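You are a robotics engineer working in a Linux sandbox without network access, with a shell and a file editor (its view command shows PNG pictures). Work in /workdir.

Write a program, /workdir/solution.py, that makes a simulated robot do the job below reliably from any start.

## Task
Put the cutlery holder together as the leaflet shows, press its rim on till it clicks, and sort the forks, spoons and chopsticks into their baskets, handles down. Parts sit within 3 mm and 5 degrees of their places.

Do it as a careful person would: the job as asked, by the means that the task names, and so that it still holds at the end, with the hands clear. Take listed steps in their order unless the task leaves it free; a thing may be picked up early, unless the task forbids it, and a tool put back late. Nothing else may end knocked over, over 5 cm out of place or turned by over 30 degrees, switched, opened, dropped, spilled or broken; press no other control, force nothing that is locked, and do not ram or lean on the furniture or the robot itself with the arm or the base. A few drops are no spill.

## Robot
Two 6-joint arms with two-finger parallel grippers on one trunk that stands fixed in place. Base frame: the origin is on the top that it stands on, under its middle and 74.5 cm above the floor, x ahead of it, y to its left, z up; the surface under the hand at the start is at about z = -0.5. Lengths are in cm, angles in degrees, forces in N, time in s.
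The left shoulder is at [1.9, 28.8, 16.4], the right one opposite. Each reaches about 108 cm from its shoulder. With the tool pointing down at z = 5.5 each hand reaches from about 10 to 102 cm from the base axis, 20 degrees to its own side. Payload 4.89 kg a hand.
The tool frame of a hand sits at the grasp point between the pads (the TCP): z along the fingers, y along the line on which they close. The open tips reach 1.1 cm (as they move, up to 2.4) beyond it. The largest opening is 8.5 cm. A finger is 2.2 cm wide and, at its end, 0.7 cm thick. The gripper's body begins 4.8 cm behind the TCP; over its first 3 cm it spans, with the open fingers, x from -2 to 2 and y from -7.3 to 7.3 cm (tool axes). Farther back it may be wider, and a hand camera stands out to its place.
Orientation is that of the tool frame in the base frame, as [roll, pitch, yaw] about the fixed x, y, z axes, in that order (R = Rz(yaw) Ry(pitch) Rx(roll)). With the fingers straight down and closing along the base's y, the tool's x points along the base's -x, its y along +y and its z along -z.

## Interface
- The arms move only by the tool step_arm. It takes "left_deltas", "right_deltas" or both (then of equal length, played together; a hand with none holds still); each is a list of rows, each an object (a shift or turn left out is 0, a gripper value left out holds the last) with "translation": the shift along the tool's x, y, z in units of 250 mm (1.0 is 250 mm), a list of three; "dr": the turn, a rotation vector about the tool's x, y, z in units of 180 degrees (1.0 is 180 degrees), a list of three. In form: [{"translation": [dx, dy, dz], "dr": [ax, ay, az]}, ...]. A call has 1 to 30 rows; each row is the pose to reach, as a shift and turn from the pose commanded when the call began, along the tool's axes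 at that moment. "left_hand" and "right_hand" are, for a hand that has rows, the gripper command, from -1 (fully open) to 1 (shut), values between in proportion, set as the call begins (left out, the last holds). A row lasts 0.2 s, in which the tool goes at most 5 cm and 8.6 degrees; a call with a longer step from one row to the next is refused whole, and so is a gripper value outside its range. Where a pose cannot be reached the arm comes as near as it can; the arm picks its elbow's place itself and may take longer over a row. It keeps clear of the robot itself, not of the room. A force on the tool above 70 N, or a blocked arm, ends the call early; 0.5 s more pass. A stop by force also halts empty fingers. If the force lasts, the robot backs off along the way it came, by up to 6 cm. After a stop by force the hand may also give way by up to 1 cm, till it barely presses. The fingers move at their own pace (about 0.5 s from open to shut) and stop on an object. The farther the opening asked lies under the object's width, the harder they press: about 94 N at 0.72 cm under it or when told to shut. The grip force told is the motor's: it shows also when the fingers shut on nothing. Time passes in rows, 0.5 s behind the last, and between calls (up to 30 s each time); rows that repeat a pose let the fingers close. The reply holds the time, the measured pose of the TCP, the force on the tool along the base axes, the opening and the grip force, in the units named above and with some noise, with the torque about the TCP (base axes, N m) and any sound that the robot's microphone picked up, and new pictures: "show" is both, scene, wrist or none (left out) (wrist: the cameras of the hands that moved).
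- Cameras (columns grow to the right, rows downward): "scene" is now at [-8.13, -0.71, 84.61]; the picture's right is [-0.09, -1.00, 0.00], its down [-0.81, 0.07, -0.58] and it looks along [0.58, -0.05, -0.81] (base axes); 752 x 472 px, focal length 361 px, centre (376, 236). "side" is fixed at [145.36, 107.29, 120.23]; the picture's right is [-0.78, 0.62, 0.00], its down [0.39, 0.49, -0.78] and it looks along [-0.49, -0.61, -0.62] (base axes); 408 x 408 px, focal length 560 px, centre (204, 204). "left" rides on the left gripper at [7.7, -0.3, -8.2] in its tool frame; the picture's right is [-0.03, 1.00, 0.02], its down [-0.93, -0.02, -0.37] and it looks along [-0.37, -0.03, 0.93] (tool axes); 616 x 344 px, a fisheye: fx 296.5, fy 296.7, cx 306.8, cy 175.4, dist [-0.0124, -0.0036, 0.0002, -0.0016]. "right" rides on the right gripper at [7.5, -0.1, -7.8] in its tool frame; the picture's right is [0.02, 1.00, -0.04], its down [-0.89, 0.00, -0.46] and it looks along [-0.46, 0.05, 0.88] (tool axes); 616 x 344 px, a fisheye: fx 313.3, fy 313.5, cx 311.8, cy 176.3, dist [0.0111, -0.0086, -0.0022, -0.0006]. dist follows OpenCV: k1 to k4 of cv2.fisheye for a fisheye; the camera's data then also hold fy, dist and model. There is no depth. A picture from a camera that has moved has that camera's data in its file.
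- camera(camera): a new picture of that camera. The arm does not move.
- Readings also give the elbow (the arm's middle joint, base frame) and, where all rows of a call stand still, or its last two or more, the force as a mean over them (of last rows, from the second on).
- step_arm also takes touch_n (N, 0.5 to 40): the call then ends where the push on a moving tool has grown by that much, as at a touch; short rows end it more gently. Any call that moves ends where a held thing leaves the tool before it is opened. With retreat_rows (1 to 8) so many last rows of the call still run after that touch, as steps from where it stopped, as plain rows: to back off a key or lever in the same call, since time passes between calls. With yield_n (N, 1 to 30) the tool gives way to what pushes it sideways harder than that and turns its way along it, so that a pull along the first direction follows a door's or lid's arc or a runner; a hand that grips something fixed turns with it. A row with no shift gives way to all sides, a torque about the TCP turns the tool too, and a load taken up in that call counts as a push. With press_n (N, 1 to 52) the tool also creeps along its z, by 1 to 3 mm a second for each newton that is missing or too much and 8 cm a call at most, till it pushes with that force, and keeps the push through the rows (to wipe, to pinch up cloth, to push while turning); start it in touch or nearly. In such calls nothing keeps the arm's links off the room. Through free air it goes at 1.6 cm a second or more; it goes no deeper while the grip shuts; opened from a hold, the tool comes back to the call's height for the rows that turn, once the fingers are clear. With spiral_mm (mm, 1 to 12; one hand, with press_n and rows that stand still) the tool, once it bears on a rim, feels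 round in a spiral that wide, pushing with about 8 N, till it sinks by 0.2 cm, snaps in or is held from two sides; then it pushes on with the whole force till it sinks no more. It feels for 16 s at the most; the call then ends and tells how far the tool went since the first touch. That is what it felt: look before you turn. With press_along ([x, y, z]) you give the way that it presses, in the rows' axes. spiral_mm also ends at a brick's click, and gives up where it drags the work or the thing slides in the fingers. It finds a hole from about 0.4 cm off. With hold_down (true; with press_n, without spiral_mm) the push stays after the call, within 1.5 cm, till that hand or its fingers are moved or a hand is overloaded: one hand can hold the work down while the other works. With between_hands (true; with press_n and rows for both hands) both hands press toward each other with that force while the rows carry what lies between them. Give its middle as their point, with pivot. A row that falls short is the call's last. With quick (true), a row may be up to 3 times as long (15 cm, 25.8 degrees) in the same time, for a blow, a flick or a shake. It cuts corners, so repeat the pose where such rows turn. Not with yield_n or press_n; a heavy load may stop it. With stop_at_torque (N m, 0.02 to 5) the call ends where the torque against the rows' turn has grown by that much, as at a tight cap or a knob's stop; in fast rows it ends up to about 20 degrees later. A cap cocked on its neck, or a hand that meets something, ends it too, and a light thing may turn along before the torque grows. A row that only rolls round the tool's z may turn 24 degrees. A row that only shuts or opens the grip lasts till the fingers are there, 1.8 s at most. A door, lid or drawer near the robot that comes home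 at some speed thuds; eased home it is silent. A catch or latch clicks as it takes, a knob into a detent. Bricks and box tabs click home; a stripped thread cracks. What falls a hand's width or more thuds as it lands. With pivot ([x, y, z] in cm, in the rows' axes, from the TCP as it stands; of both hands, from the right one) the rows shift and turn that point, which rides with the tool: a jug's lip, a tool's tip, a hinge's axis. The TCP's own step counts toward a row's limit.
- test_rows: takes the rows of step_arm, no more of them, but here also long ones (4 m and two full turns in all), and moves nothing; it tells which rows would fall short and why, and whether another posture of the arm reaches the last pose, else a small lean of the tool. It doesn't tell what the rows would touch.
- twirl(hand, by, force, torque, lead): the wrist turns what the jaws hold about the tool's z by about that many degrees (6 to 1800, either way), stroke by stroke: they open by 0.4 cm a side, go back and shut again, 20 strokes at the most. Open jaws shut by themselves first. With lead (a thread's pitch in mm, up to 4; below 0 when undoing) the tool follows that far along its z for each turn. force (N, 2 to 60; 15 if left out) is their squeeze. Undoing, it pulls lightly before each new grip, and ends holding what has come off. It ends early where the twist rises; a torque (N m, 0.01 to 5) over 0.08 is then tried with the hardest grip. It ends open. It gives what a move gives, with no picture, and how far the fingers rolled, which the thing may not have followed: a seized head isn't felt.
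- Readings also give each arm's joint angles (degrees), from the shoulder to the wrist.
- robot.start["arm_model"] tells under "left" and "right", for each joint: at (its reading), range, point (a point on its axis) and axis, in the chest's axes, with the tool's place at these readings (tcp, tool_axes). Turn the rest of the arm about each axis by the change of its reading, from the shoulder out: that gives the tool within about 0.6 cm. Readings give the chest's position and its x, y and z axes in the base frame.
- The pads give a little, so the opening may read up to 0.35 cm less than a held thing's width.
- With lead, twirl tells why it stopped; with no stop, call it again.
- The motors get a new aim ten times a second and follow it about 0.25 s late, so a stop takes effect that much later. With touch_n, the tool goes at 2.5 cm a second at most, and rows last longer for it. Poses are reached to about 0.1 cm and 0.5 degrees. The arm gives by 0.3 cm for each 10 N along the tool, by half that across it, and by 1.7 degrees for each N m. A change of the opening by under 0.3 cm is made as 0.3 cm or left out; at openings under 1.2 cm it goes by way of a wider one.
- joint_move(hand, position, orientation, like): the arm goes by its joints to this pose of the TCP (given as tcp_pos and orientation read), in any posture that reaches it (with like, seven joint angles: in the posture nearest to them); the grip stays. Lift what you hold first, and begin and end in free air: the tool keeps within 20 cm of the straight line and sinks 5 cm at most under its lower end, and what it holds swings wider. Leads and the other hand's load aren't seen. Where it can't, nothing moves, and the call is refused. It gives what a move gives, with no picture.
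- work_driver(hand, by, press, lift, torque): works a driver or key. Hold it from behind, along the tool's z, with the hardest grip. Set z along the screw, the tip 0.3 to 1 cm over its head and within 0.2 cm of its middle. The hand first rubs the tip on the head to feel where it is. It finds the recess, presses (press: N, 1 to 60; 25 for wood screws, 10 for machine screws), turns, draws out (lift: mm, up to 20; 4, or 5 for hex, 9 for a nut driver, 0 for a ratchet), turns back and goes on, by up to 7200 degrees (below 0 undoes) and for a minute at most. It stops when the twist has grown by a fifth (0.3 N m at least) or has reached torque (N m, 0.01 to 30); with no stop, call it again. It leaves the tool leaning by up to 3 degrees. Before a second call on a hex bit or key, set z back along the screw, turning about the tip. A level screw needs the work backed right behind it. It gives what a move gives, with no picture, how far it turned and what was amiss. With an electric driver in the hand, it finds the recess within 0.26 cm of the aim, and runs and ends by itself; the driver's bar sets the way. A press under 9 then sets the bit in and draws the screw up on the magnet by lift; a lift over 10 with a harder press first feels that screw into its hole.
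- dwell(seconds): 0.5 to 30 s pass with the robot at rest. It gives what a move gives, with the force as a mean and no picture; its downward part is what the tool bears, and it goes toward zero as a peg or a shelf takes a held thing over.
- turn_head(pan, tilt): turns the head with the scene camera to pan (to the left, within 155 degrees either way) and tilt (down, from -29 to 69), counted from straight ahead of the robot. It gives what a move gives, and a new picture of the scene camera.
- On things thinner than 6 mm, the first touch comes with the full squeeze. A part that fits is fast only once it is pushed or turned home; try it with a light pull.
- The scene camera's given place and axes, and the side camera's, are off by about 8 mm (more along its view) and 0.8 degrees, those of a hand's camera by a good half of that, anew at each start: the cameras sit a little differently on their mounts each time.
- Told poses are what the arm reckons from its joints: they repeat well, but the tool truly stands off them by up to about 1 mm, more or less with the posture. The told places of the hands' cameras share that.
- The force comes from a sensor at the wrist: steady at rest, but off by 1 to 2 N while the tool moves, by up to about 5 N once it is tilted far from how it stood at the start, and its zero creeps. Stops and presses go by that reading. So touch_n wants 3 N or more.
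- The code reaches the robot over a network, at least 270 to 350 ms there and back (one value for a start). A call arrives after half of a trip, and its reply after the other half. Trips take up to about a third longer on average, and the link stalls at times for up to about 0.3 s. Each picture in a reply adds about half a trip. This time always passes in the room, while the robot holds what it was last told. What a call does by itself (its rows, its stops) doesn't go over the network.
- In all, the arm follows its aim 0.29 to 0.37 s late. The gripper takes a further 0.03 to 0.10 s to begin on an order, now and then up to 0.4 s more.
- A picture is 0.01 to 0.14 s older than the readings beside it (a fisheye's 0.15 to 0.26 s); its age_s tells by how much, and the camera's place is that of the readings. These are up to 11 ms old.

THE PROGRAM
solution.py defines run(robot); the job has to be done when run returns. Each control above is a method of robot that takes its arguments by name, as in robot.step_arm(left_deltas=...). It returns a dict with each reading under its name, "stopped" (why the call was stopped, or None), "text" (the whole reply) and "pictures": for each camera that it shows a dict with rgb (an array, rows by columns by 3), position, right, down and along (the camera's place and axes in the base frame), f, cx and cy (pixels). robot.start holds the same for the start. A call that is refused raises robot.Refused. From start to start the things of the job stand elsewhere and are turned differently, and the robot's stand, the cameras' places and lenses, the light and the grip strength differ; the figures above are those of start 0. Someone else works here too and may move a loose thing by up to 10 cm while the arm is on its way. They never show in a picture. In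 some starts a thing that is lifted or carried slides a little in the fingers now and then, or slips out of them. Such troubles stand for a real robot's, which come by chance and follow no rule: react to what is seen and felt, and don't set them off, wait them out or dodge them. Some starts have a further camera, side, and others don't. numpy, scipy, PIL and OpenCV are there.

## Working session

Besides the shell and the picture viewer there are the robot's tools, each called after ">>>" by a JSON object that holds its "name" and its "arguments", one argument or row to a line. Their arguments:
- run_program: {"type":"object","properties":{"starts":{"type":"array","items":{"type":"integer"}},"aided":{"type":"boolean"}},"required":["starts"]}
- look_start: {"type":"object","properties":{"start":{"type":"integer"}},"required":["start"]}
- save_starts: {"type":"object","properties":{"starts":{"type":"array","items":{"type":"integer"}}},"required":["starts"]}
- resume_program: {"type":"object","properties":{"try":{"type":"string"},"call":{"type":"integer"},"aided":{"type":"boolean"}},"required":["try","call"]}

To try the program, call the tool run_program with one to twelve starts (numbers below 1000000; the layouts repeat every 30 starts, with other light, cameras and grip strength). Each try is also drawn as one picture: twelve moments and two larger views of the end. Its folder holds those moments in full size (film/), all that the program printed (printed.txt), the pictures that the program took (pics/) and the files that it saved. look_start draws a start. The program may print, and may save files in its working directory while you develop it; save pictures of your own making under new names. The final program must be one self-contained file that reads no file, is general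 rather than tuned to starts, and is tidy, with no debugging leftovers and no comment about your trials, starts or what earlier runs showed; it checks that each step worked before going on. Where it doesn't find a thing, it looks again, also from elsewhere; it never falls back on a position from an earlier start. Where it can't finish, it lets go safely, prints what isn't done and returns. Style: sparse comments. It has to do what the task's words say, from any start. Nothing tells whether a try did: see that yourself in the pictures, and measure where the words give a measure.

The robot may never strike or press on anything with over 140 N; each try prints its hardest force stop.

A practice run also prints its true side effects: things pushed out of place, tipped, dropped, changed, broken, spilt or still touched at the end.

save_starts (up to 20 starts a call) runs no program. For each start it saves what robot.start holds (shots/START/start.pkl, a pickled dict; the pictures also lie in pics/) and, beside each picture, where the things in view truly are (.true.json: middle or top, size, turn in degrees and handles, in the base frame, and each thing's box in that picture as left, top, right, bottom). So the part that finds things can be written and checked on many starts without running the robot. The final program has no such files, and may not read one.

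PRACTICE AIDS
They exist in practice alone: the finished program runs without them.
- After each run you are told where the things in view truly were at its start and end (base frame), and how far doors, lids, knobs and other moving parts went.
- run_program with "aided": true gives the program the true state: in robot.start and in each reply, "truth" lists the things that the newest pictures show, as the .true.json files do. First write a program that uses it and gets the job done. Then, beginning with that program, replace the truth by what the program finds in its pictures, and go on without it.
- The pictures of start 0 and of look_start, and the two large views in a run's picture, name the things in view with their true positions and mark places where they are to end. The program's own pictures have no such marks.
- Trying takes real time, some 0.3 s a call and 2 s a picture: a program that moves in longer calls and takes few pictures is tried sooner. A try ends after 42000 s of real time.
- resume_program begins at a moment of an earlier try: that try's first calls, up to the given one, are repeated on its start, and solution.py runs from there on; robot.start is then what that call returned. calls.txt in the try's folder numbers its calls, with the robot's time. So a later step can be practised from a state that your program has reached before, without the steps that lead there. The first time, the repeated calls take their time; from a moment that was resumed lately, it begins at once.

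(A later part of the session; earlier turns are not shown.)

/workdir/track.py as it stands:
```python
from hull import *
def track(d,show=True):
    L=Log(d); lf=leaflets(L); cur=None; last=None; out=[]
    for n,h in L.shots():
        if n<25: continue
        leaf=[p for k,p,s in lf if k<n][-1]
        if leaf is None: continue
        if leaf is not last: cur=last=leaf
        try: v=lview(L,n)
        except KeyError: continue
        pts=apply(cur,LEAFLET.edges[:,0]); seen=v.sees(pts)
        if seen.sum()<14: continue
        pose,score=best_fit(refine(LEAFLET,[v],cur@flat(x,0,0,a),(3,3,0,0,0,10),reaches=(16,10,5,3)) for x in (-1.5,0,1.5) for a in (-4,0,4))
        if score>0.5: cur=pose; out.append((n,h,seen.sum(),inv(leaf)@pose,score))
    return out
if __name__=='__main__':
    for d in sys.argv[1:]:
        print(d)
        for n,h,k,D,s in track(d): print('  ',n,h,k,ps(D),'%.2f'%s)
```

>>> {"name": "run_program", "arguments": {
  "starts": [199,2239,204,205,207,208,209,210,216,228,211,212]
}}

```text
start 199: the program ran to its end; ended at 1537 s after 683 calls; force stops 0; side effects: none; picture: runs/033_start199/film.png
truly, at the start (base frame, cm): steel sleeve middle [58.6, 12.4, 4.7], turned 88.0 degrees; green chopstick basket middle [29.1, -16.9, 5.7], turned -94.0 degrees; red chopstick middle [41.6, -20.5, 1.6], turned 85.0 degrees; red chopstick middle [37.1, -20.1, 1.3], turned -107.0 degrees; red chopstick middle [39.7, 42.8, 1.6], turned -84.0 degrees; red chopstick middle [36.2, 42.1, 1.6], turned -89.0 degrees; blue spoon basket middle [30.2, 34.6, 5.7], turned -79.0 degrees; cream spoon middle [51.9, -24.0, 1.1], turned 1.0 degrees; cream spoon middle [53.2, -11.7, 1.1], turned -173.0 degrees; cream spoon middle [53.4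, 30.5, 1.1], turned -1.0 degrees; cream spoon middle [52.4, 42.6, 1.1], turned -161.0 degrees; red fork basket middle [24.9, -34.0, 5.4], turned 104.0 degrees; cream fork middle [52.8, -31.2, 1.1], turned 23.0 degrees; cream fork middle [52.4, -19.1, 1.1], turned 5.0 degrees; cream fork middle [53.0, 35.9, 1.1], turned 15.0 degrees; cream fork middle [49.5, 54.3, 1.1], turned 154.0 degrees
truly, at the end (base frame, cm): steel sleeve middle [41.4, 10.8, 5.3], turned 91.0 degrees; green chopstick basket middle [41.5, 3.0, 6.3], turned -89.0 degrees; red chopstick middle [40.0, 4.9, 12.1], turned 170.0 degrees; red chopstick middle [43.1, 1.3, 12.1], turned 170.0 degrees; red chopstick middle [40.0, 1.3, 12.1], turned 170.0 degrees; red chopstick middle [42.9, 4.9, 12.1], turned 170.0 degrees; blue spoon basket middle [41.4, 10.8, 6.3], turned -89.0 degrees; cream spoon middle [39.1, 12.6, 9.4], turned -178.0 degrees; cream spoon middle [39.2, 8.9, 9.4], turned -179.0 degrees; cream spoon middle [42.1, 8.7, 9.4], turned -163.0 degrees; cream spoon middle [42.0, 12.6, 9.4], turned -178.0 degrees; red fork basket middle [41.2, 18.4, 6.3], turned 91.0 degrees; cream fork middle [43.0, 20.2, 9.8], turned 1.0 degrees; cream fork middle [41.9, 16.7, 9.8], turned -180.0 degrees; cream fork middle [39.0, 20.1, 9.8], turned -166.0 degrees; cream fork middle [39.0, 16.6, 9.8], turned -179.0 degrees
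The holder is assembled and the cutlery is sorted.
real 1892 s, cpu 80 s

start 2239: the program ran to its end; ended at 1694 s after 716 calls; force stops 0; side effects: none; picture: runs/033_start2239/film.png
truly, at the start (base frame, cm): steel sleeve middle [58.6, 12.4, 4.7], turned 88.0 degrees; green chopstick basket middle [29.1, -16.9, 5.7], turned -94.0 degrees; red chopstick middle [41.6, -20.5, 1.6], turned 85.0 degrees; red chopstick middle [37.1, -20.1, 1.3], turned -107.0 degrees; red chopstick middle [39.7, 42.8, 1.6], turned -84.0 degrees; red chopstick middle [36.2, 42.1, 1.6], turned -89.0 degrees; blue spoon basket middle [30.2, 34.6, 5.7], turned -79.0 degrees; cream spoon middle [51.9, -24.0, 1.1], turned 1.0 degrees; cream spoon middle [53.2, -11.7, 1.1], turned -173.0 degrees; cream spoon middle [53.4, 30.5, 1.1], turned -1.0 degrees; cream spoon middle [52.4, 42.6, 1.1], turned -161.0 degrees; red fork basket middle [24.7, -33.9, 5.3], turned 104.0 degrees; cream fork middle [52.8, -31.2, 1.1], turned 23.0 degrees; cream fork middle [52.4, -19.1, 1.1], turned 5.0 degrees; cream fork middle [53.0, 35.9, 1.1], turned 15.0 degrees; cream fork middle [49.5, 54.3, 1.1], turned 154.0 degrees
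truly, at the end (base frame, cm): steel sleeve middle [41.3, 10.9, 5.3], turned 91.0 degrees; green chopstick basket middle [41.4, 3.2, 6.3], turned -89.0 degrees; red chopstick middle [39.9, 1.4, 12.1], turned -159.0 degrees; red chopstick middle [42.8, 1.4, 12.1], turned -159.0 degrees; red chopstick middle [42.9, 5.0, 12.1], turned -159.0 degrees; red chopstick middle [39.9, 5.0, 12.1], turned -159.0 degrees; blue spoon basket middle [41.3, 10.9, 6.3], turned -89.0 degrees; cream spoon middle [38.9, 12.7, 9.4], turned -179.0 degrees; cream spoon middle [39.0, 8.6, 9.4], turned -157.0 degrees; cream spoon middle [41.9, 9.2, 9.4], turned -179.0 degrees; cream spoon middle [42.1, 13.3, 9.4], turned 142.0 degrees; red fork basket middle [41.1, 18.7, 6.3], turned 91.0 degrees; cream fork middle [41.7, 20.9, 9.8], turned 170.0 degrees; cream fork middle [41.7, 17.0, 9.8], turned -179.0 degrees; cream fork middle [38.9, 20.0, 9.8], turned -158.0 degrees; cream fork middle [38.8, 16.7, 9.8], turned -179.0 degrees
retry: the fingers missed the chopstick
The holder is assembled and the cutlery is sorted.
real 2119 s, cpu 98 s

start 204: the program ran to its end; ended at 1745 s after 703 calls; force stops 0; side effects: none; picture: runs/033_start204/film.png
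truly, at the start (base frame, cm): steel sleeve middle [65.5, -1.6, 4.6], turned -94.0 degrees; green chopstick basket middle [36.7, -29.3, 5.6], turned 154.0 degrees; red chopstick middle [50.2, -32.1, 1.5], turned -104.0 degrees; red chopstick middle [46.5, -31.2, 1.2], turned -115.0 degrees; red chopstick middle [49.8, 31.6, 1.5], turned 99.0 degrees; red chopstick middle [46.2, 31.2, 1.2], turned 109.0 degrees; blue spoon basket middle [40.6, 23.0, 5.6], turned -106.0 degrees; cream spoon middle [64.2, -35.3, 1.0], turned 1.0 degrees; cream spoon middle [62.5, -22.8, 1.0], turned -172.0 degrees; cream spoon middle [62.7, 18.9, 1.0], turned 160.0 degrees; cream spoon middle [65.6, 32.2, 1.0], turned -151.0 degrees; red fork basket middle [57.9, -49.1, 5.2], turned -160.0 degrees; cream fork middle [60.1, -39.6, 1.0], turned 4.0 degrees; cream fork middle [62.9, -30.8, 1.0], turned -2.0 degrees; cream fork middle [62.1, 24.2, 1.0], turned -22.0 degrees; cream fork middle [59.9, 42.0, 1.0], turned 179.0 degrees
truly, at the end (base frame, cm): steel sleeve middle [50.9, -0.1, 5.2], turned -90.0 degrees; green chopstick basket middle [50.8, -7.9, 6.2], turned 90.0 degrees; red chopstick middle [49.3, -9.8, 12.0], turned -178.0 degrees; red chopstick middle [49.5, -6.0, 12.0], turned -178.0 degrees; red chopstick middle [52.3, -9.6, 12.0], turned -178.0 degrees; red chopstick middle [52.3, -6.0, 12.0], turned -178.0 degrees; blue spoon basket middle [51.0, -0.1, 6.2], turned -90.0 degrees; cream spoon middle [51.6, 1.7, 9.3], turned 180.0 degrees; cream spoon middle [51.6, -1.8, 9.3], turned -179.0 degrees; cream spoon middle [48.7, -2.4, 9.3], turned -159.0 degrees; cream spoon middle [48.7, 2.1, 9.3], turned 159.0 degrees; red fork basket middle [51.0, 7.6, 6.2],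 turned 91.0 degrees; cream fork middle [51.6, 5.8, 9.7], turned -179.0 degrees; cream fork middle [51.5, 9.3, 9.7], turned -173.0 degrees; cream fork middle [49.8, 9.5, 9.8], turned -1.0 degrees; cream fork middle [49.0, 5.4, 9.7], turned -146.0 degrees
retry: the red basket slipped out of the fingers
retry: the rim slipped out of the fingers
retry: the fork slipped out of the fingers
The holder is assembled and the cutlery is sorted.
real 2145 s, cpu 121 s

start 205: the program ran to its end; ended at 1757 s after 713 calls; force stops 0; side effects: none; picture: runs/033_start205/film.png
truly, at the start (base frame, cm): steel sleeve middle [65.9, 5.9, 4.7], turned 79.0 degrees; green chopstick basket middle [42.3, 31.7, 5.7], turned -107.0 degrees; red chopstick middle [51.1, -26.1, 1.6], turned 80.0 degrees; red chopstick middle [47.2, -25.9, 1.6], turned -93.0 degrees; red chopstick middle [51.5, 36.3, 1.6], turned -94.0 degrees; red chopstick middle [47.6, 36.4, 1.6], turned -88.0 degrees; blue spoon basket middle [41.6, -27.6, 5.7], turned 85.0 degrees; cream spoon middle [62.1, -30.2, 1.1], turned 5.0 degrees; cream spoon middle [64.2, -17.1, 1.1], turned 168.0 degrees; cream spoon middle [62.5, 23.2, 1.1], turned -7.0 degrees; cream spoon middle [62.2, 36.0, 1.1], turned -2.0 degrees; red fork basket middle [56.9, -43.5, 5.3], turned 92.0 degrees; cream fork middle [60.4, -37.5, 1.1], turned 2.0 degrees; cream fork middle [64.8, -24.7, 1.1], turned 4.0 degrees; cream fork middle [64.9, 29.0, 1.1], turned 178.0 degrees; cream fork middle [61.9, 45.8, 1.1], turned 137.0 degrees
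truly, at the end (base frame, cm): steel sleeve middle [52.2, 4.9, 5.3], turned 89.0 degrees; green chopstick basket middle [52.0, -2.9, 6.3], turned -91.0 degrees; red chopstick middle [53.4, -4.6, 12.1], turned 159.0 degrees; red chopstick middle [50.5, -4.6, 12.1], turned -1.0 degrees; red chopstick middle [53.5, -1.1, 12.1], turned -162.0 degrees; red chopstick middle [50.6, -1.0, 12.1], turned -1.0 degrees; blue spoon basket middle [52.2, 4.9, 6.3], turned 89.0 degrees; cream spoon middle [52.8, 3.2, 9.4], turned -178.0 degrees; cream spoon middle [52.9, 6.6, 9.4], turned -169.0 degrees; cream spoon middle [49.9, 2.7, 9.4], turned -159.0 degrees; cream spoon middle [50.0, 6.8, 9.4], turned 179.0 degrees; red fork basket middle [52.2, 12.7, 6.3], turned 89.0 degrees; cream fork middle [50.0, 14.6, 9.8], turned 179.0 degrees; cream fork middle [52.8, 10.4, 9.8], turned -158.0 degrees; cream fork middle [50.0, 10.4, 9.9], turned -156.0 degrees; cream fork middle [52.8, 14.0, 9.8], turned -159.0 degrees
retry: the fingers missed the fork
The holder is assembled and the cutlery is sorted.
real 2253 s, cpu 100 s

start 207: the program ran to its end; ended at 1603 s after 685 calls; force stops 0; side effects: none; picture: runs/033_start207/film.png
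truly, at the start (base frame, cm): steel sleeve middle [57.8, 1.3, 4.9], turned -78.0 degrees; green chopstick basket middle [31.4, 31.8, 5.9], turned -84.0 degrees; red chopstick middle [42.2, -24.0, 1.7], turned 97.0 degrees; red chopstick middle [38.9, -23.3, 1.7], turned 101.0 degrees; red chopstick middle [39.3, 39.2, 1.7], turned 86.0 degrees; red chopstick middle [35.6, 38.8, 1.7], turned 95.0 degrees; blue spoon basket middle [32.2, -18.8, 5.9], turned 93.0 degrees; cream spoon middle [56.4, -26.3, 1.2], turned -1.0 degrees; cream spoon middle [54.2, -16.4, 1.2], turned 14.0 degrees; cream spoon middle [56.2, 21.4, 1.2], turned -55.0 degrees; cream spoon middle [51.9, 36.0, 1.2], turned 174.0 degrees; red fork basket middle [26.9, -32.0, 5.6], turned 134.0 degrees; cream fork middle [54.3, -30.9, 1.2], turned -5.0 degrees; cream fork middle [54.4, -20.9, 1.2], turned 1.0 degrees; cream fork middle [53.9, 31.1, 1.2], turned -1.0 degrees; cream fork middle [54.7, 48.2, 1.2], turned -152.0 degrees
truly, at the end (base frame, cm): steel sleeve middle [41.8, 7.7, 5.5], turned -87.0 degrees; green chopstick basket middle [42.2, 0.0, 6.5], turned -87.0 degrees; red chopstick middle [40.7, 1.7, 12.3], turned 179.0 degrees; red chopstick middle [40.7, -1.8, 12.3], turned 179.0 degrees; red chopstick middle [43.5, 1.9, 12.3], turned 179.0 degrees; red chopstick middle [43.7, -1.7, 12.3], turned 179.0 degrees; blue spoon basket middle [41.9, 7.7, 6.5], turned 93.0 degrees; cream spoon middle [39.7, 5.3, 9.5], turned -155.0 degrees; cream spoon middle [39.5, 9.8, 9.5], turned 162.0 degrees; cream spoon middle [42.7, 8.9, 9.6], turned -133.0 degrees; cream spoon middle [43.7, 5.5, 9.6], turned -63.0 degrees; red fork basket middle [41.5, 15.4, 6.5], turned 93.0 degrees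; cream fork middle [42.0, 17.1, 9.9], turned -175.0 degrees; cream fork middle [40.2, 17.2, 10.0], turned 6.0 degrees; cream fork middle [42.1, 13.2, 9.9], turned -155.0 degrees; cream fork middle [39.5, 13.2, 10.0], turned -154.0 degrees
retry: the fingers missed the fork
The holder is assembled and the cutlery is sorted.
real 2064 s, cpu 81 s

start 208: the program ran to its end; ended at 1983 s after 784 calls; force stops 0; side effects: none; picture: runs/033_start208/film.png
truly, at the start (base frame, cm): steel sleeve middle [67.0, 5.2, 4.8], turned -82.0 degrees; green chopstick basket middle [42.3, -22.7, 5.8], turned 0.0 degrees; red chopstick middle [53.2, -28.4, 1.6], turned -87.0 degrees; red chopstick middle [49.5, -29.2, 1.6], turned 91.0 degrees; red chopstick middle [49.1, 33.9, 1.6], turned 93.0 degrees; red chopstick middle [45.2, 33.9, 1.6], turned -97.0 degrees; blue spoon basket middle [38.4, 26.2, 5.8], turned 99.0 degrees; cream spoon middle [67.3, -31.0, 1.1], turned -5.0 degrees; cream spoon middle [63.3, -20.5, 1.1], turned 7.0 degrees; cream spoon middle [63.0, 22.0, 1.1], turned 17.0 degrees; cream spoon middle [62.3, 33.4, 1.1], turned -167.0 degrees; red fork basket middle [39.8, -45.2, 5.5], turned -126.0 degrees; cream fork middle [66.5, -37.5, 1.1], turned 15.0 degrees; cream fork middle [64.1, -26.2, 1.1], turned -6.0 degrees; cream fork middle [60.5, 27.3, 1.1], turned 3.0 degrees; cream fork middle [60.9, 39.3, 1.1], turned -176.0 degrees
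truly, at the end (base frame, cm): steel sleeve middle [51.7, 2.5, 5.4], turned -86.0 degrees; green chopstick basket middle [52.2, -5.2, 6.4], turned 94.0 degrees; red chopstick middle [50.8, -7.1, 12.2], turned -167.0 degrees; red chopstick middle [53.5, -3.2, 12.2], turned -167.0 degrees; red chopstick middle [53.8, -6.9, 12.2], turned -167.0 degrees; red chopstick middle [50.5, -3.6, 12.2], turned -167.0 degrees; blue spoon basket middle [51.8, 2.5, 6.4], turned 94.0 degrees; cream spoon middle [52.2, 4.4, 9.4], turned -174.0 degrees; cream spoon middle [52.5, 0.8, 9.4], turned -176.0 degrees; cream spoon middle [49.3, 4.6, 9.4], turned 162.0 degrees; cream spoon middle [49.6, 0.0, 9.4], turned -154.0 degrees; red fork basket middle [51.1, 10.1, 6.4], turned -85.0 degrees; cream fork middle [51.5, 12.1, 9.8], turned -178.0 degrees; cream fork middle [51.8, 8.4, 9.8], turned -173.0 degrees; cream fork middle [49.8, 11.2, 9.9], turned -73.0 degrees; cream fork middle [49.3, 7.7, 9.9], turned -149.0 degrees
retry: the sleeve is not where it was
retry: the chopstick slipped out of the fingers
retry: the spoon slid in the fingers
retry: the spoon slipped out of the fingers
The holder is assembled and the cutlery is sorted.
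real 2376 s, cpu 142 s

start 209: the program ran to its end; ended at 1616 s after 671 calls; force stops 0; side effects: none; picture: runs/033_start209/film.png
truly, at the start (base frame, cm): steel sleeve middle [60.5, -10.0, 4.3], turned -102.0 degrees; green chopstick basket middle [36.9, 28.1, 5.3], turned 162.0 degrees; red chopstick middle [41.5, -41.0, 1.2], turned -99.0 degrees; red chopstick middle [37.5, -40.8, 1.2], turned 83.0 degrees; red chopstick middle [46.6, 21.3, 1.2], turned -86.0 degrees; red chopstick middle [43.1, 21.8, 1.2], turned 85.0 degrees; blue spoon basket middle [31.6, -35.8, 5.3], turned -175.0 degrees; cream spoon middle [54.8, -44.5, 0.7], turned 173.0 degrees; cream spoon middle [54.5, -33.5, 0.7], turned -13.0 degrees; cream spoon middle [59.7, 7.6, 0.7], turned -10.0 degrees; cream spoon middle [56.3, 19.9, 0.7], turned -177.0 degrees; red fork basket middle [29.8, -57.1, 4.9], turned 14.0 degrees; cream fork middle [54.2, -49.8, 0.7], turned 168.0 degrees; cream fork middle [52.4, -39.8, 0.7], turned 2.0 degrees; cream fork middle [56.9, 12.0, 0.7], turned -3.0 degrees; cream fork middle [57.7, 33.6, 0.4], turned -123.0 degrees
truly, at the end (base frame, cm): steel sleeve middle [44.9, -9.4, 4.9], turned -95.0 degrees; green chopstick basket middle [44.1, -17.1, 5.9], turned 84.0 degrees; red chopstick middle [42.7, -15.2, 11.7], turned -164.0 degrees; red chopstick middle [42.4, -18.7, 11.7], turned -164.0 degrees; red chopstick middle [45.3, -19.1, 11.7], turned -164.0 degrees; red chopstick middle [45.6, -15.4, 11.7], turned -164.0 degrees; blue spoon basket middle [44.8, -9.4, 5.9], turned 84.0 degrees; cream spoon middle [42.3, -11.4, 9.0], turned -164.0 degrees; cream spoon middle [45.2, -11.4, 9.0], turned 174.0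 degrees; cream spoon middle [46.7, -8.2, 9.0], turned -77.0 degrees; cream spoon middle [42.8, -7.4, 9.0], turned 177.0 degrees; red fork basket middle [45.5, -1.7, 5.9], turned 85.0 degrees; cream fork middle [43.0, -3.8, 9.4], turned -162.0 degrees; cream fork middle [46.0, -3.5, 9.4], turned 175.0 degrees; cream fork middle [46.2, 0.0, 9.4], turned 175.0 degrees; cream fork middle [43.3, 0.2, 9.4], turned 175.0 degrees
retry: the spoon slid in the fingers
The holder is assembled and the cutlery is sorted.
real 2048 s, cpu 90 s

start 210: the program ran to its end; ended at 1616 s after 679 calls; force stops 0; side effects: none; picture: runs/033_start210/film.png
truly, at the start (base frame, cm): steel sleeve middle [66.1, -1.9, 4.5], turned -92.0 degrees; green chopstick basket middle [36.3, 36.1, 5.5], turned 89.0 degrees; red chopstick middle [52.1, -33.2, 1.4], turned -88.0 degrees; red chopstick middle [48.1, -32.8, 1.4], turned -77.0 degrees; red chopstick middle [46.2, 30.0, 1.4], turned 88.0 degrees; red chopstick middle [42.7, 29.2, 1.4], turned -90.0 degrees; blue spoon basket middle [41.0, -26.0, 5.5], turned 106.0 degrees; cream spoon middle [62.7, -34.8, 0.9], turned -11.0 degrees; cream spoon middle [66.6, -22.2, 0.9], turned 20.0 degrees; cream spoon middle [57.9, 19.3, 0.9], turned -175.0 degrees; cream spoon middle [60.0, 29.7, 0.9], turned 4.0 degrees; red fork basket middle [37.4, -45.0, 5.3], turned 114.0 degrees; cream fork middle [65.8, -41.5, 0.9], turned -1.0 degrees; cream fork middle [62.6, -29.8, 0.9], turned 0.0 degrees; cream fork middle [60.5, 23.0, 0.9], turned 175.0 degrees; cream fork middle [56.6, 39.4, 0.9], turned 136.0 degrees
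truly, at the end (base frame, cm): steel sleeve middle [50.1, -1.4, 5.1], turned -85.0 degrees; green chopstick basket middle [50.9, -9.1, 6.1], turned 95.0 degrees; red chopstick middle [48.9, -7.5, 11.9], turned -175.0 degrees; red chopstick middle [49.2, -11.1, 11.9], turned -175.0 degrees; red chopstick middle [52.1, -10.8, 11.9], turned -175.0 degrees; red chopstick middle [51.8, -7.3, 11.9], turned -175.0 degrees; blue spoon basket middle [50.2, -1.4, 6.1], turned 95.0 degrees; cream spoon middle [47.7, 0.3, 9.2], turned -175.0 degrees; cream spoon middle [50.9, -3.1, 9.2], turned -175.0 degrees; cream spoon middle [50.6, 0.5, 9.2], turned -175.0 degrees; cream spoon middle [48.1, -3.9, 9.2], turned -153.0 degrees; red fork basket middle [49.5, 6.3, 6.1], turned 95.0 degrees; cream fork middle [50.0, 8.2, 9.6], turned -175.0 degrees; cream fork middle [50.3, 4.6, 9.6], turned -175.0 degrees; cream fork middle [47.4, 4.5, 9.6], turned -175.0 degrees; cream fork middle [47.0, 8.4, 9.6], turned 162.0 degrees
retry: the fingers missed the spoon
The holder is assembled and the cutlery is sorted.
real 2054 s, cpu 90 s

start 216: the program ran to its end; ended at 1577 s after 675 calls; force stops 0; side effects: none; picture: runs/033_start216/film.png
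truly, at the start (base frame, cm): steel sleeve middle [58.4, -9.1, 4.5], turned 88.0 degrees; green chopstick basket middle [34.1, 35.5, 5.5], turned -48.0 degrees; red chopstick middle [39.3, -29.8, 1.4], turned 82.0 degrees; red chopstick middle [35.6, -29.0, 1.4], turned 85.0 degrees; red chopstick middle [45.7, 33.5, 1.4], turned 77.0 degrees; red chopstick middle [42.2, 32.9, 1.4], turned -95.0 degrees; blue spoon basket middle [30.5, -24.6, 5.5], turned 91.0 degrees; cream spoon middle [51.4, -35.7, 0.9], turned 2.0 degrees; cream spoon middle [53.5, -23.3, 0.9], turned -8.0 degrees; cream spoon middle [57.4, 20.8, 0.9], turned -15.0 degrees; cream spoon middle [55.4, 29.4, 0.9], turned -8.0 degrees; red fork basket middle [29.3, -35.4, 5.5], turned -89.0 degrees; cream fork middle [47.9, -41.1, 0.9], turned -8.0 degrees; cream fork middle [49.6, -29.4, 0.9], turned -5.0 degrees; cream fork middle [57.0, 24.7, 0.9], turned -5.0 degrees; cream fork middle [59.4, 41.3, 0.9], turned 179.0 degrees
truly, at the end (base frame, cm): steel sleeve middle [43.4, 1.6, 5.1], turned 84.0 degrees; green chopstick basket middle [42.6, -6.0, 6.1], turned -96.0 degrees; red chopstick middle [41.3, -4.0, 11.9], turned -175.0 degrees; red chopstick middle [41.0, -7.6, 11.9], turned -175.0 degrees; red chopstick middle [44.2, -4.3, 11.9], turned -175.0 degrees; red chopstick middle [43.8, -7.9, 11.9], turned -175.0 degrees; blue spoon basket middle [43.5, 1.6, 6.1], turned 84.0 degrees; cream spoon middle [41.4, 4.1, 9.2], turned 152.0 degrees; cream spoon middle [42.0, -0.5, 9.2], turned -86.0 degrees; cream spoon middle [44.9, -0.8, 9.2], turned -71.0 degrees; cream spoon middle [44.2, 2.9, 9.2], turned -167.0 degrees; red fork basket middle [44.2, 9.3, 6.1], turned -96.0 degrees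; cream fork middle [42.1, 11.5, 9.5], turned 170.0 degrees; cream fork middle [42.0, 7.1, 9.6], turned -133.0 degrees; cream fork middle [44.6, 7.3, 9.5], turned 174.0 degrees; cream fork middle [45.0, 10.9, 9.5], turned 177.0 degrees
The holder is assembled and the cutlery is sorted.
real 2030 s, cpu 77 s

start 228: the program ran to its end; ended at 1947 s after 774 calls; force stops 0; side effects: none; picture: runs/033_start228/film.png
truly, at the start (base frame, cm): steel sleeve middle [71.2, -1.3, 4.2], turned 87.0 degrees; green chopstick basket middle [40.0, -28.0, 5.2], turned -35.0 degrees; red chopstick middle [52.2, -21.1, 1.1], turned 79.0 degrees; red chopstick middle [48.3, -20.7, 1.1], turned -105.0 degrees; red chopstick middle [56.3, 41.9, 0.8], turned 66.0 degrees; red chopstick middle [52.0, 41.6, 1.1], turned -103.0 degrees; blue spoon basket middle [42.1, -16.5, 5.2], turned 168.0 degrees; cream spoon middle [62.5, -24.6, 0.6], turned -1.0 degrees; cream spoon middle [60.0, -38.8, -0.2], turned -3.0 degrees; cream spoon middle [67.3, 27.5, 0.6], turned 51.0 degrees; cream spoon middle [66.1, 39.1, 0.6], turned -12.0 degrees; red fork basket middle [45.5, 36.9, 5.2], turned 87.0 degrees; cream fork middle [61.9, -32.2, 0.6], turned 10.0 degrees; cream fork middle [64.4, -17.9, 0.6], turned -15.0 degrees; cream fork middle [67.9, 44.6, 0.6], turned -5.0 degrees; cream fork middle [68.6, 52.2, 0.6], turned 147.0 degrees
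truly, at the end (base frame, cm): steel sleeve middle [54.8, 10.3, 4.8], turned 87.0 degrees; green chopstick basket middle [54.3, 2.7, 5.8], turned -93.0 degrees; red chopstick middle [55.7, 0.9, 11.6], turned 171.0 degrees; red chopstick middle [52.6, 1.1, 11.6], turned 171.0 degrees; red chopstick middle [55.8, 4.4, 11.6], turned 171.0 degrees; red chopstick middle [53.3, 4.7, 11.6], turned -3.0 degrees; blue spoon basket middle [54.7, 10.4, 5.8], turned 87.0 degrees; cream spoon middle [55.3, 8.6, 8.9], turned -179.0 degrees; cream spoon middle [55.5, 12.1, 8.9], turned -179.0 degrees; cream spoon middle [52.3, 8.3, 8.9], turned -162.0 degrees; cream spoon middle [52.6, 12.4, 8.9], turned 177.0 degrees; red fork basket middle [55.2, 18.1, 5.8], turned 87.0 degrees; cream fork middle [53.0, 20.6, 9.3], turned 154.0 degrees; cream fork middle [55.8, 15.7, 9.3], turned -152.0 degrees; cream fork middle [52.8, 16.0, 9.3], turned -167.0 degrees; cream fork middle [55.8, 19.4, 9.3], turned -165.0 degrees
retry: the fingers missed the spoon
The holder is assembled and the cutlery is sorted.
real 2379 s, cpu 101 s

start 211: the program ran to its end; ended at 1699 s after 699 calls; force stops 0; side effects: none; picture: runs/033_start211/film.png
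truly, at the start (base frame, cm): steel sleeve middle [59.6, -2.8, 4.6], turned -87.0 degrees; green chopstick basket middle [32.3, -36.6, 5.6], turned -70.0 degrees; red chopstick middle [45.5, -34.5, 1.4], turned -91.0 degrees; red chopstick middle [41.4, -35.1, 1.4], turned -86.0 degrees; red chopstick middle [42.3, 27.8, 1.4], turned 92.0 degrees; red chopstick middle [38.9, 27.7, 1.4], turned 91.0 degrees; blue spoon basket middle [53.4, 41.7, 5.6], turned 123.0 degrees; cream spoon middle [58.9, -37.4, 0.9], turned 11.0 degrees; cream spoon middle [57.5, -24.9, 0.9], turned 169.0 degrees; cream spoon middle [53.2, 15.1, 0.9], turned 13.0 degrees; cream spoon middle [55.8, 27.8, 0.9], turned 168.0 degrees; red fork basket middle [34.5, -46.7, 5.6], turned -163.0 degrees; cream fork middle [57.1, -44.9, 1.0], turned -22.0 degrees; cream fork middle [56.9, -30.7, 1.0], turned -6.0 degrees; cream fork middle [52.8, 22.7, 1.0], turned 177.0 degrees; cream fork middle [51.6, 33.4, 1.0], turned 19.0 degrees
truly, at the end (base frame, cm): steel sleeve middle [44.7, -3.3, 5.2], turned -88.0 degrees; green chopstick basket middle [44.9, -11.1, 6.2], turned -88.0 degrees; red chopstick middle [46.4, -13.0, 12.0], turned -158.0 degrees; red chopstick middle [46.2, -9.3, 12.0], turned -158.0 degrees; red chopstick middle [43.4, -13.1, 12.0], turned -158.0 degrees; red chopstick middle [43.3, -9.4, 12.0], turned -158.0 degrees; blue spoon basket middle [44.7, -3.4, 6.2], turned 92.0 degrees; cream spoon middle [45.2, -1.3, 9.2], turned 166.0 degrees; cream spoon middle [45.4, -5.7, 9.3], turned -162.0 degrees; cream spoon middle [42.4, -1.2, 9.3], turned 152.0 degrees; cream spoon middle [42.5, -5.8, 9.2], turned -160.0 degrees; red fork basket middle [44.5, 4.3, 6.2],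 turned -87.0 degrees; cream fork middle [42.1, 5.8, 9.6], turned -171.0 degrees; cream fork middle [45.3, 2.5, 9.7], turned -177.0 degrees; cream fork middle [45.1, 6.0, 9.7], turned -164.0 degrees; cream fork middle [42.6, 2.3, 9.7], turned -156.0 degrees
The holder is assembled and the cutlery is sorted.
real 2138 s, cpu 87 s

start 212: the program ran to its end; ended at 1681 s after 684 calls; force stops 0; side effects: none; picture: runs/033_start212/film.png
truly, at the start (base frame, cm): steel sleeve middle [61.4, -1.8, 4.6], turned -77.0 degrees; green chopstick basket middle [39.6, -41.0, 5.6], turned -174.0 degrees; red chopstick middle [48.9, -34.2, 1.5], turned -96.0 degrees; red chopstick middle [45.4, -35.1, 1.5], turned 93.0 degrees; red chopstick middle [42.0, 28.6, 1.5], turned 98.0 degrees; red chopstick middle [38.2, 27.6, 1.5], turned 96.0 degrees; blue spoon basket middle [38.4, -30.1, 5.6], turned 97.0 degrees; cream spoon middle [62.0, -36.0, 1.0], turned -163.0 degrees; cream spoon middle [60.9, -26.9, 1.0], turned 3.0 degrees; cream spoon middle [54.8, 16.2, 1.0], turned 163.0 degrees; cream spoon middle [53.0, 28.8, 1.0], turned 8.0 degrees; red fork basket middle [30.4, 28.7, 5.6], turned 121.0 degrees; cream fork middle [59.2, -42.5, 1.0], turned 16.0 degrees; cream fork middle [60.3, -32.5, 1.0], turned 12.0 degrees; cream fork middle [55.0, 21.6, 1.0], turned 164.0 degrees; cream fork middle [50.3, 44.0, 0.7], turned -93.0 degrees
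truly, at the end (base frame, cm): steel sleeve middle [46.0, -2.9, 5.2], turned -86.0 degrees; green chopstick basket middle [46.5, -10.6, 6.2], turned -87.0 degrees; red chopstick middle [47.8, -8.7, 12.0], turned -163.0 degrees; red chopstick middle [45.1, -12.5, 12.0], turned -163.0 degrees; red chopstick middle [44.8, -9.0, 12.0], turned -163.0 degrees; red chopstick middle [48.3, -12.4, 12.0], turned 8.0 degrees; blue spoon basket middle [46.0, -2.9, 6.2], turned 95.0 degrees; cream spoon middle [46.4, -0.8, 9.3], turned 176.0 degrees; cream spoon middle [46.8, -4.6, 9.3], turned -175.0 degrees; cream spoon middle [43.8, -4.4, 9.3], turned 163.0 degrees; cream spoon middle [43.5, -0.9, 9.3], turned 164.0 degrees; red fork basket middle [45.4, 4.9, 6.2], turned 94.0 degrees; cream fork middle [46.1, 3.1, 9.6], turned -171.0 degrees; cream fork middle [45.8, 7.2, 9.6], turned 166.0 degrees; cream fork middle [43.5, 2.5, 9.7], turned -148.0 degrees; cream fork middle [42.9, 6.5, 9.6], turned -176.0 degrees
The holder is assembled and the cutlery is sorted.
real 2073 s, cpu 77 s
```

```bash
cd /workdir && grep -c leant runs/033*/notes.txt; for r in runs/033_*; do echo -n "$(basename $r): "; ./py track.py $(basename $r) 2>&1 | tail -1; done; cp -r src /tmp/src_033
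```

```text
runs/033_start199/notes.txt:0
runs/033_start204/notes.txt:0
runs/033_start205/notes.txt:0
runs/033_start207/notes.txt:0
runs/033_start208/notes.txt:0
runs/033_start209/notes.txt:0
runs/033_start210/notes.txt:0
runs/033_start211/notes.txt:0
runs/033_start212/notes.txt:0
runs/033_start216/notes.txt:0
runs/033_start2239/notes.txt:0
runs/033_start228/notes.txt:0
033_start199:    682 left 52 [0.   0.02 0.  ] [0.  0.  0.1] 0.60
033_start204:    702 left 24 [-0.28  0.28  0.  ] [0.  0.  0.8] 0.88
033_start205:    712 left 24 [-0.28  0.05  0.  ] [ 0.  0. -0.] 0.93
033_start207:    684 left 55 [0.01 0.01 0.  ] [0.  0.  0.1] 0.63
033_start208:    783 left 25 [-0.05  0.19  0.  ] [0.  0.  0.5] 0.87
033_start209:    669 left 42 [-0.03  0.12  0.  ] [0.  0.  0.3] 0.67
033_start210:    678 left 32 [-0.11  0.05  0.  ] [0.  0.  0.3] 0.63
033_start211:    698 left 29 [-0.12  0.07  0.  ] [0.  0.  0.7] 0.78
033_start212:    683 right 56 [-0.02  0.01  0.  ] [ 0.   0.  -0.1] 0.54
033_start216:    672 left 53 [-0.02  0.05  0.  ] [ 0.   0.  -0.2] 0.57
033_start2239:    715 left 55 [0.03 0.01 0.  ] [0.  0.  0.2] 0.67
033_start228:    773 right 43 [-0.04 -0.06  0.  ] [ 0.   0.  -0.2] 0.64
```

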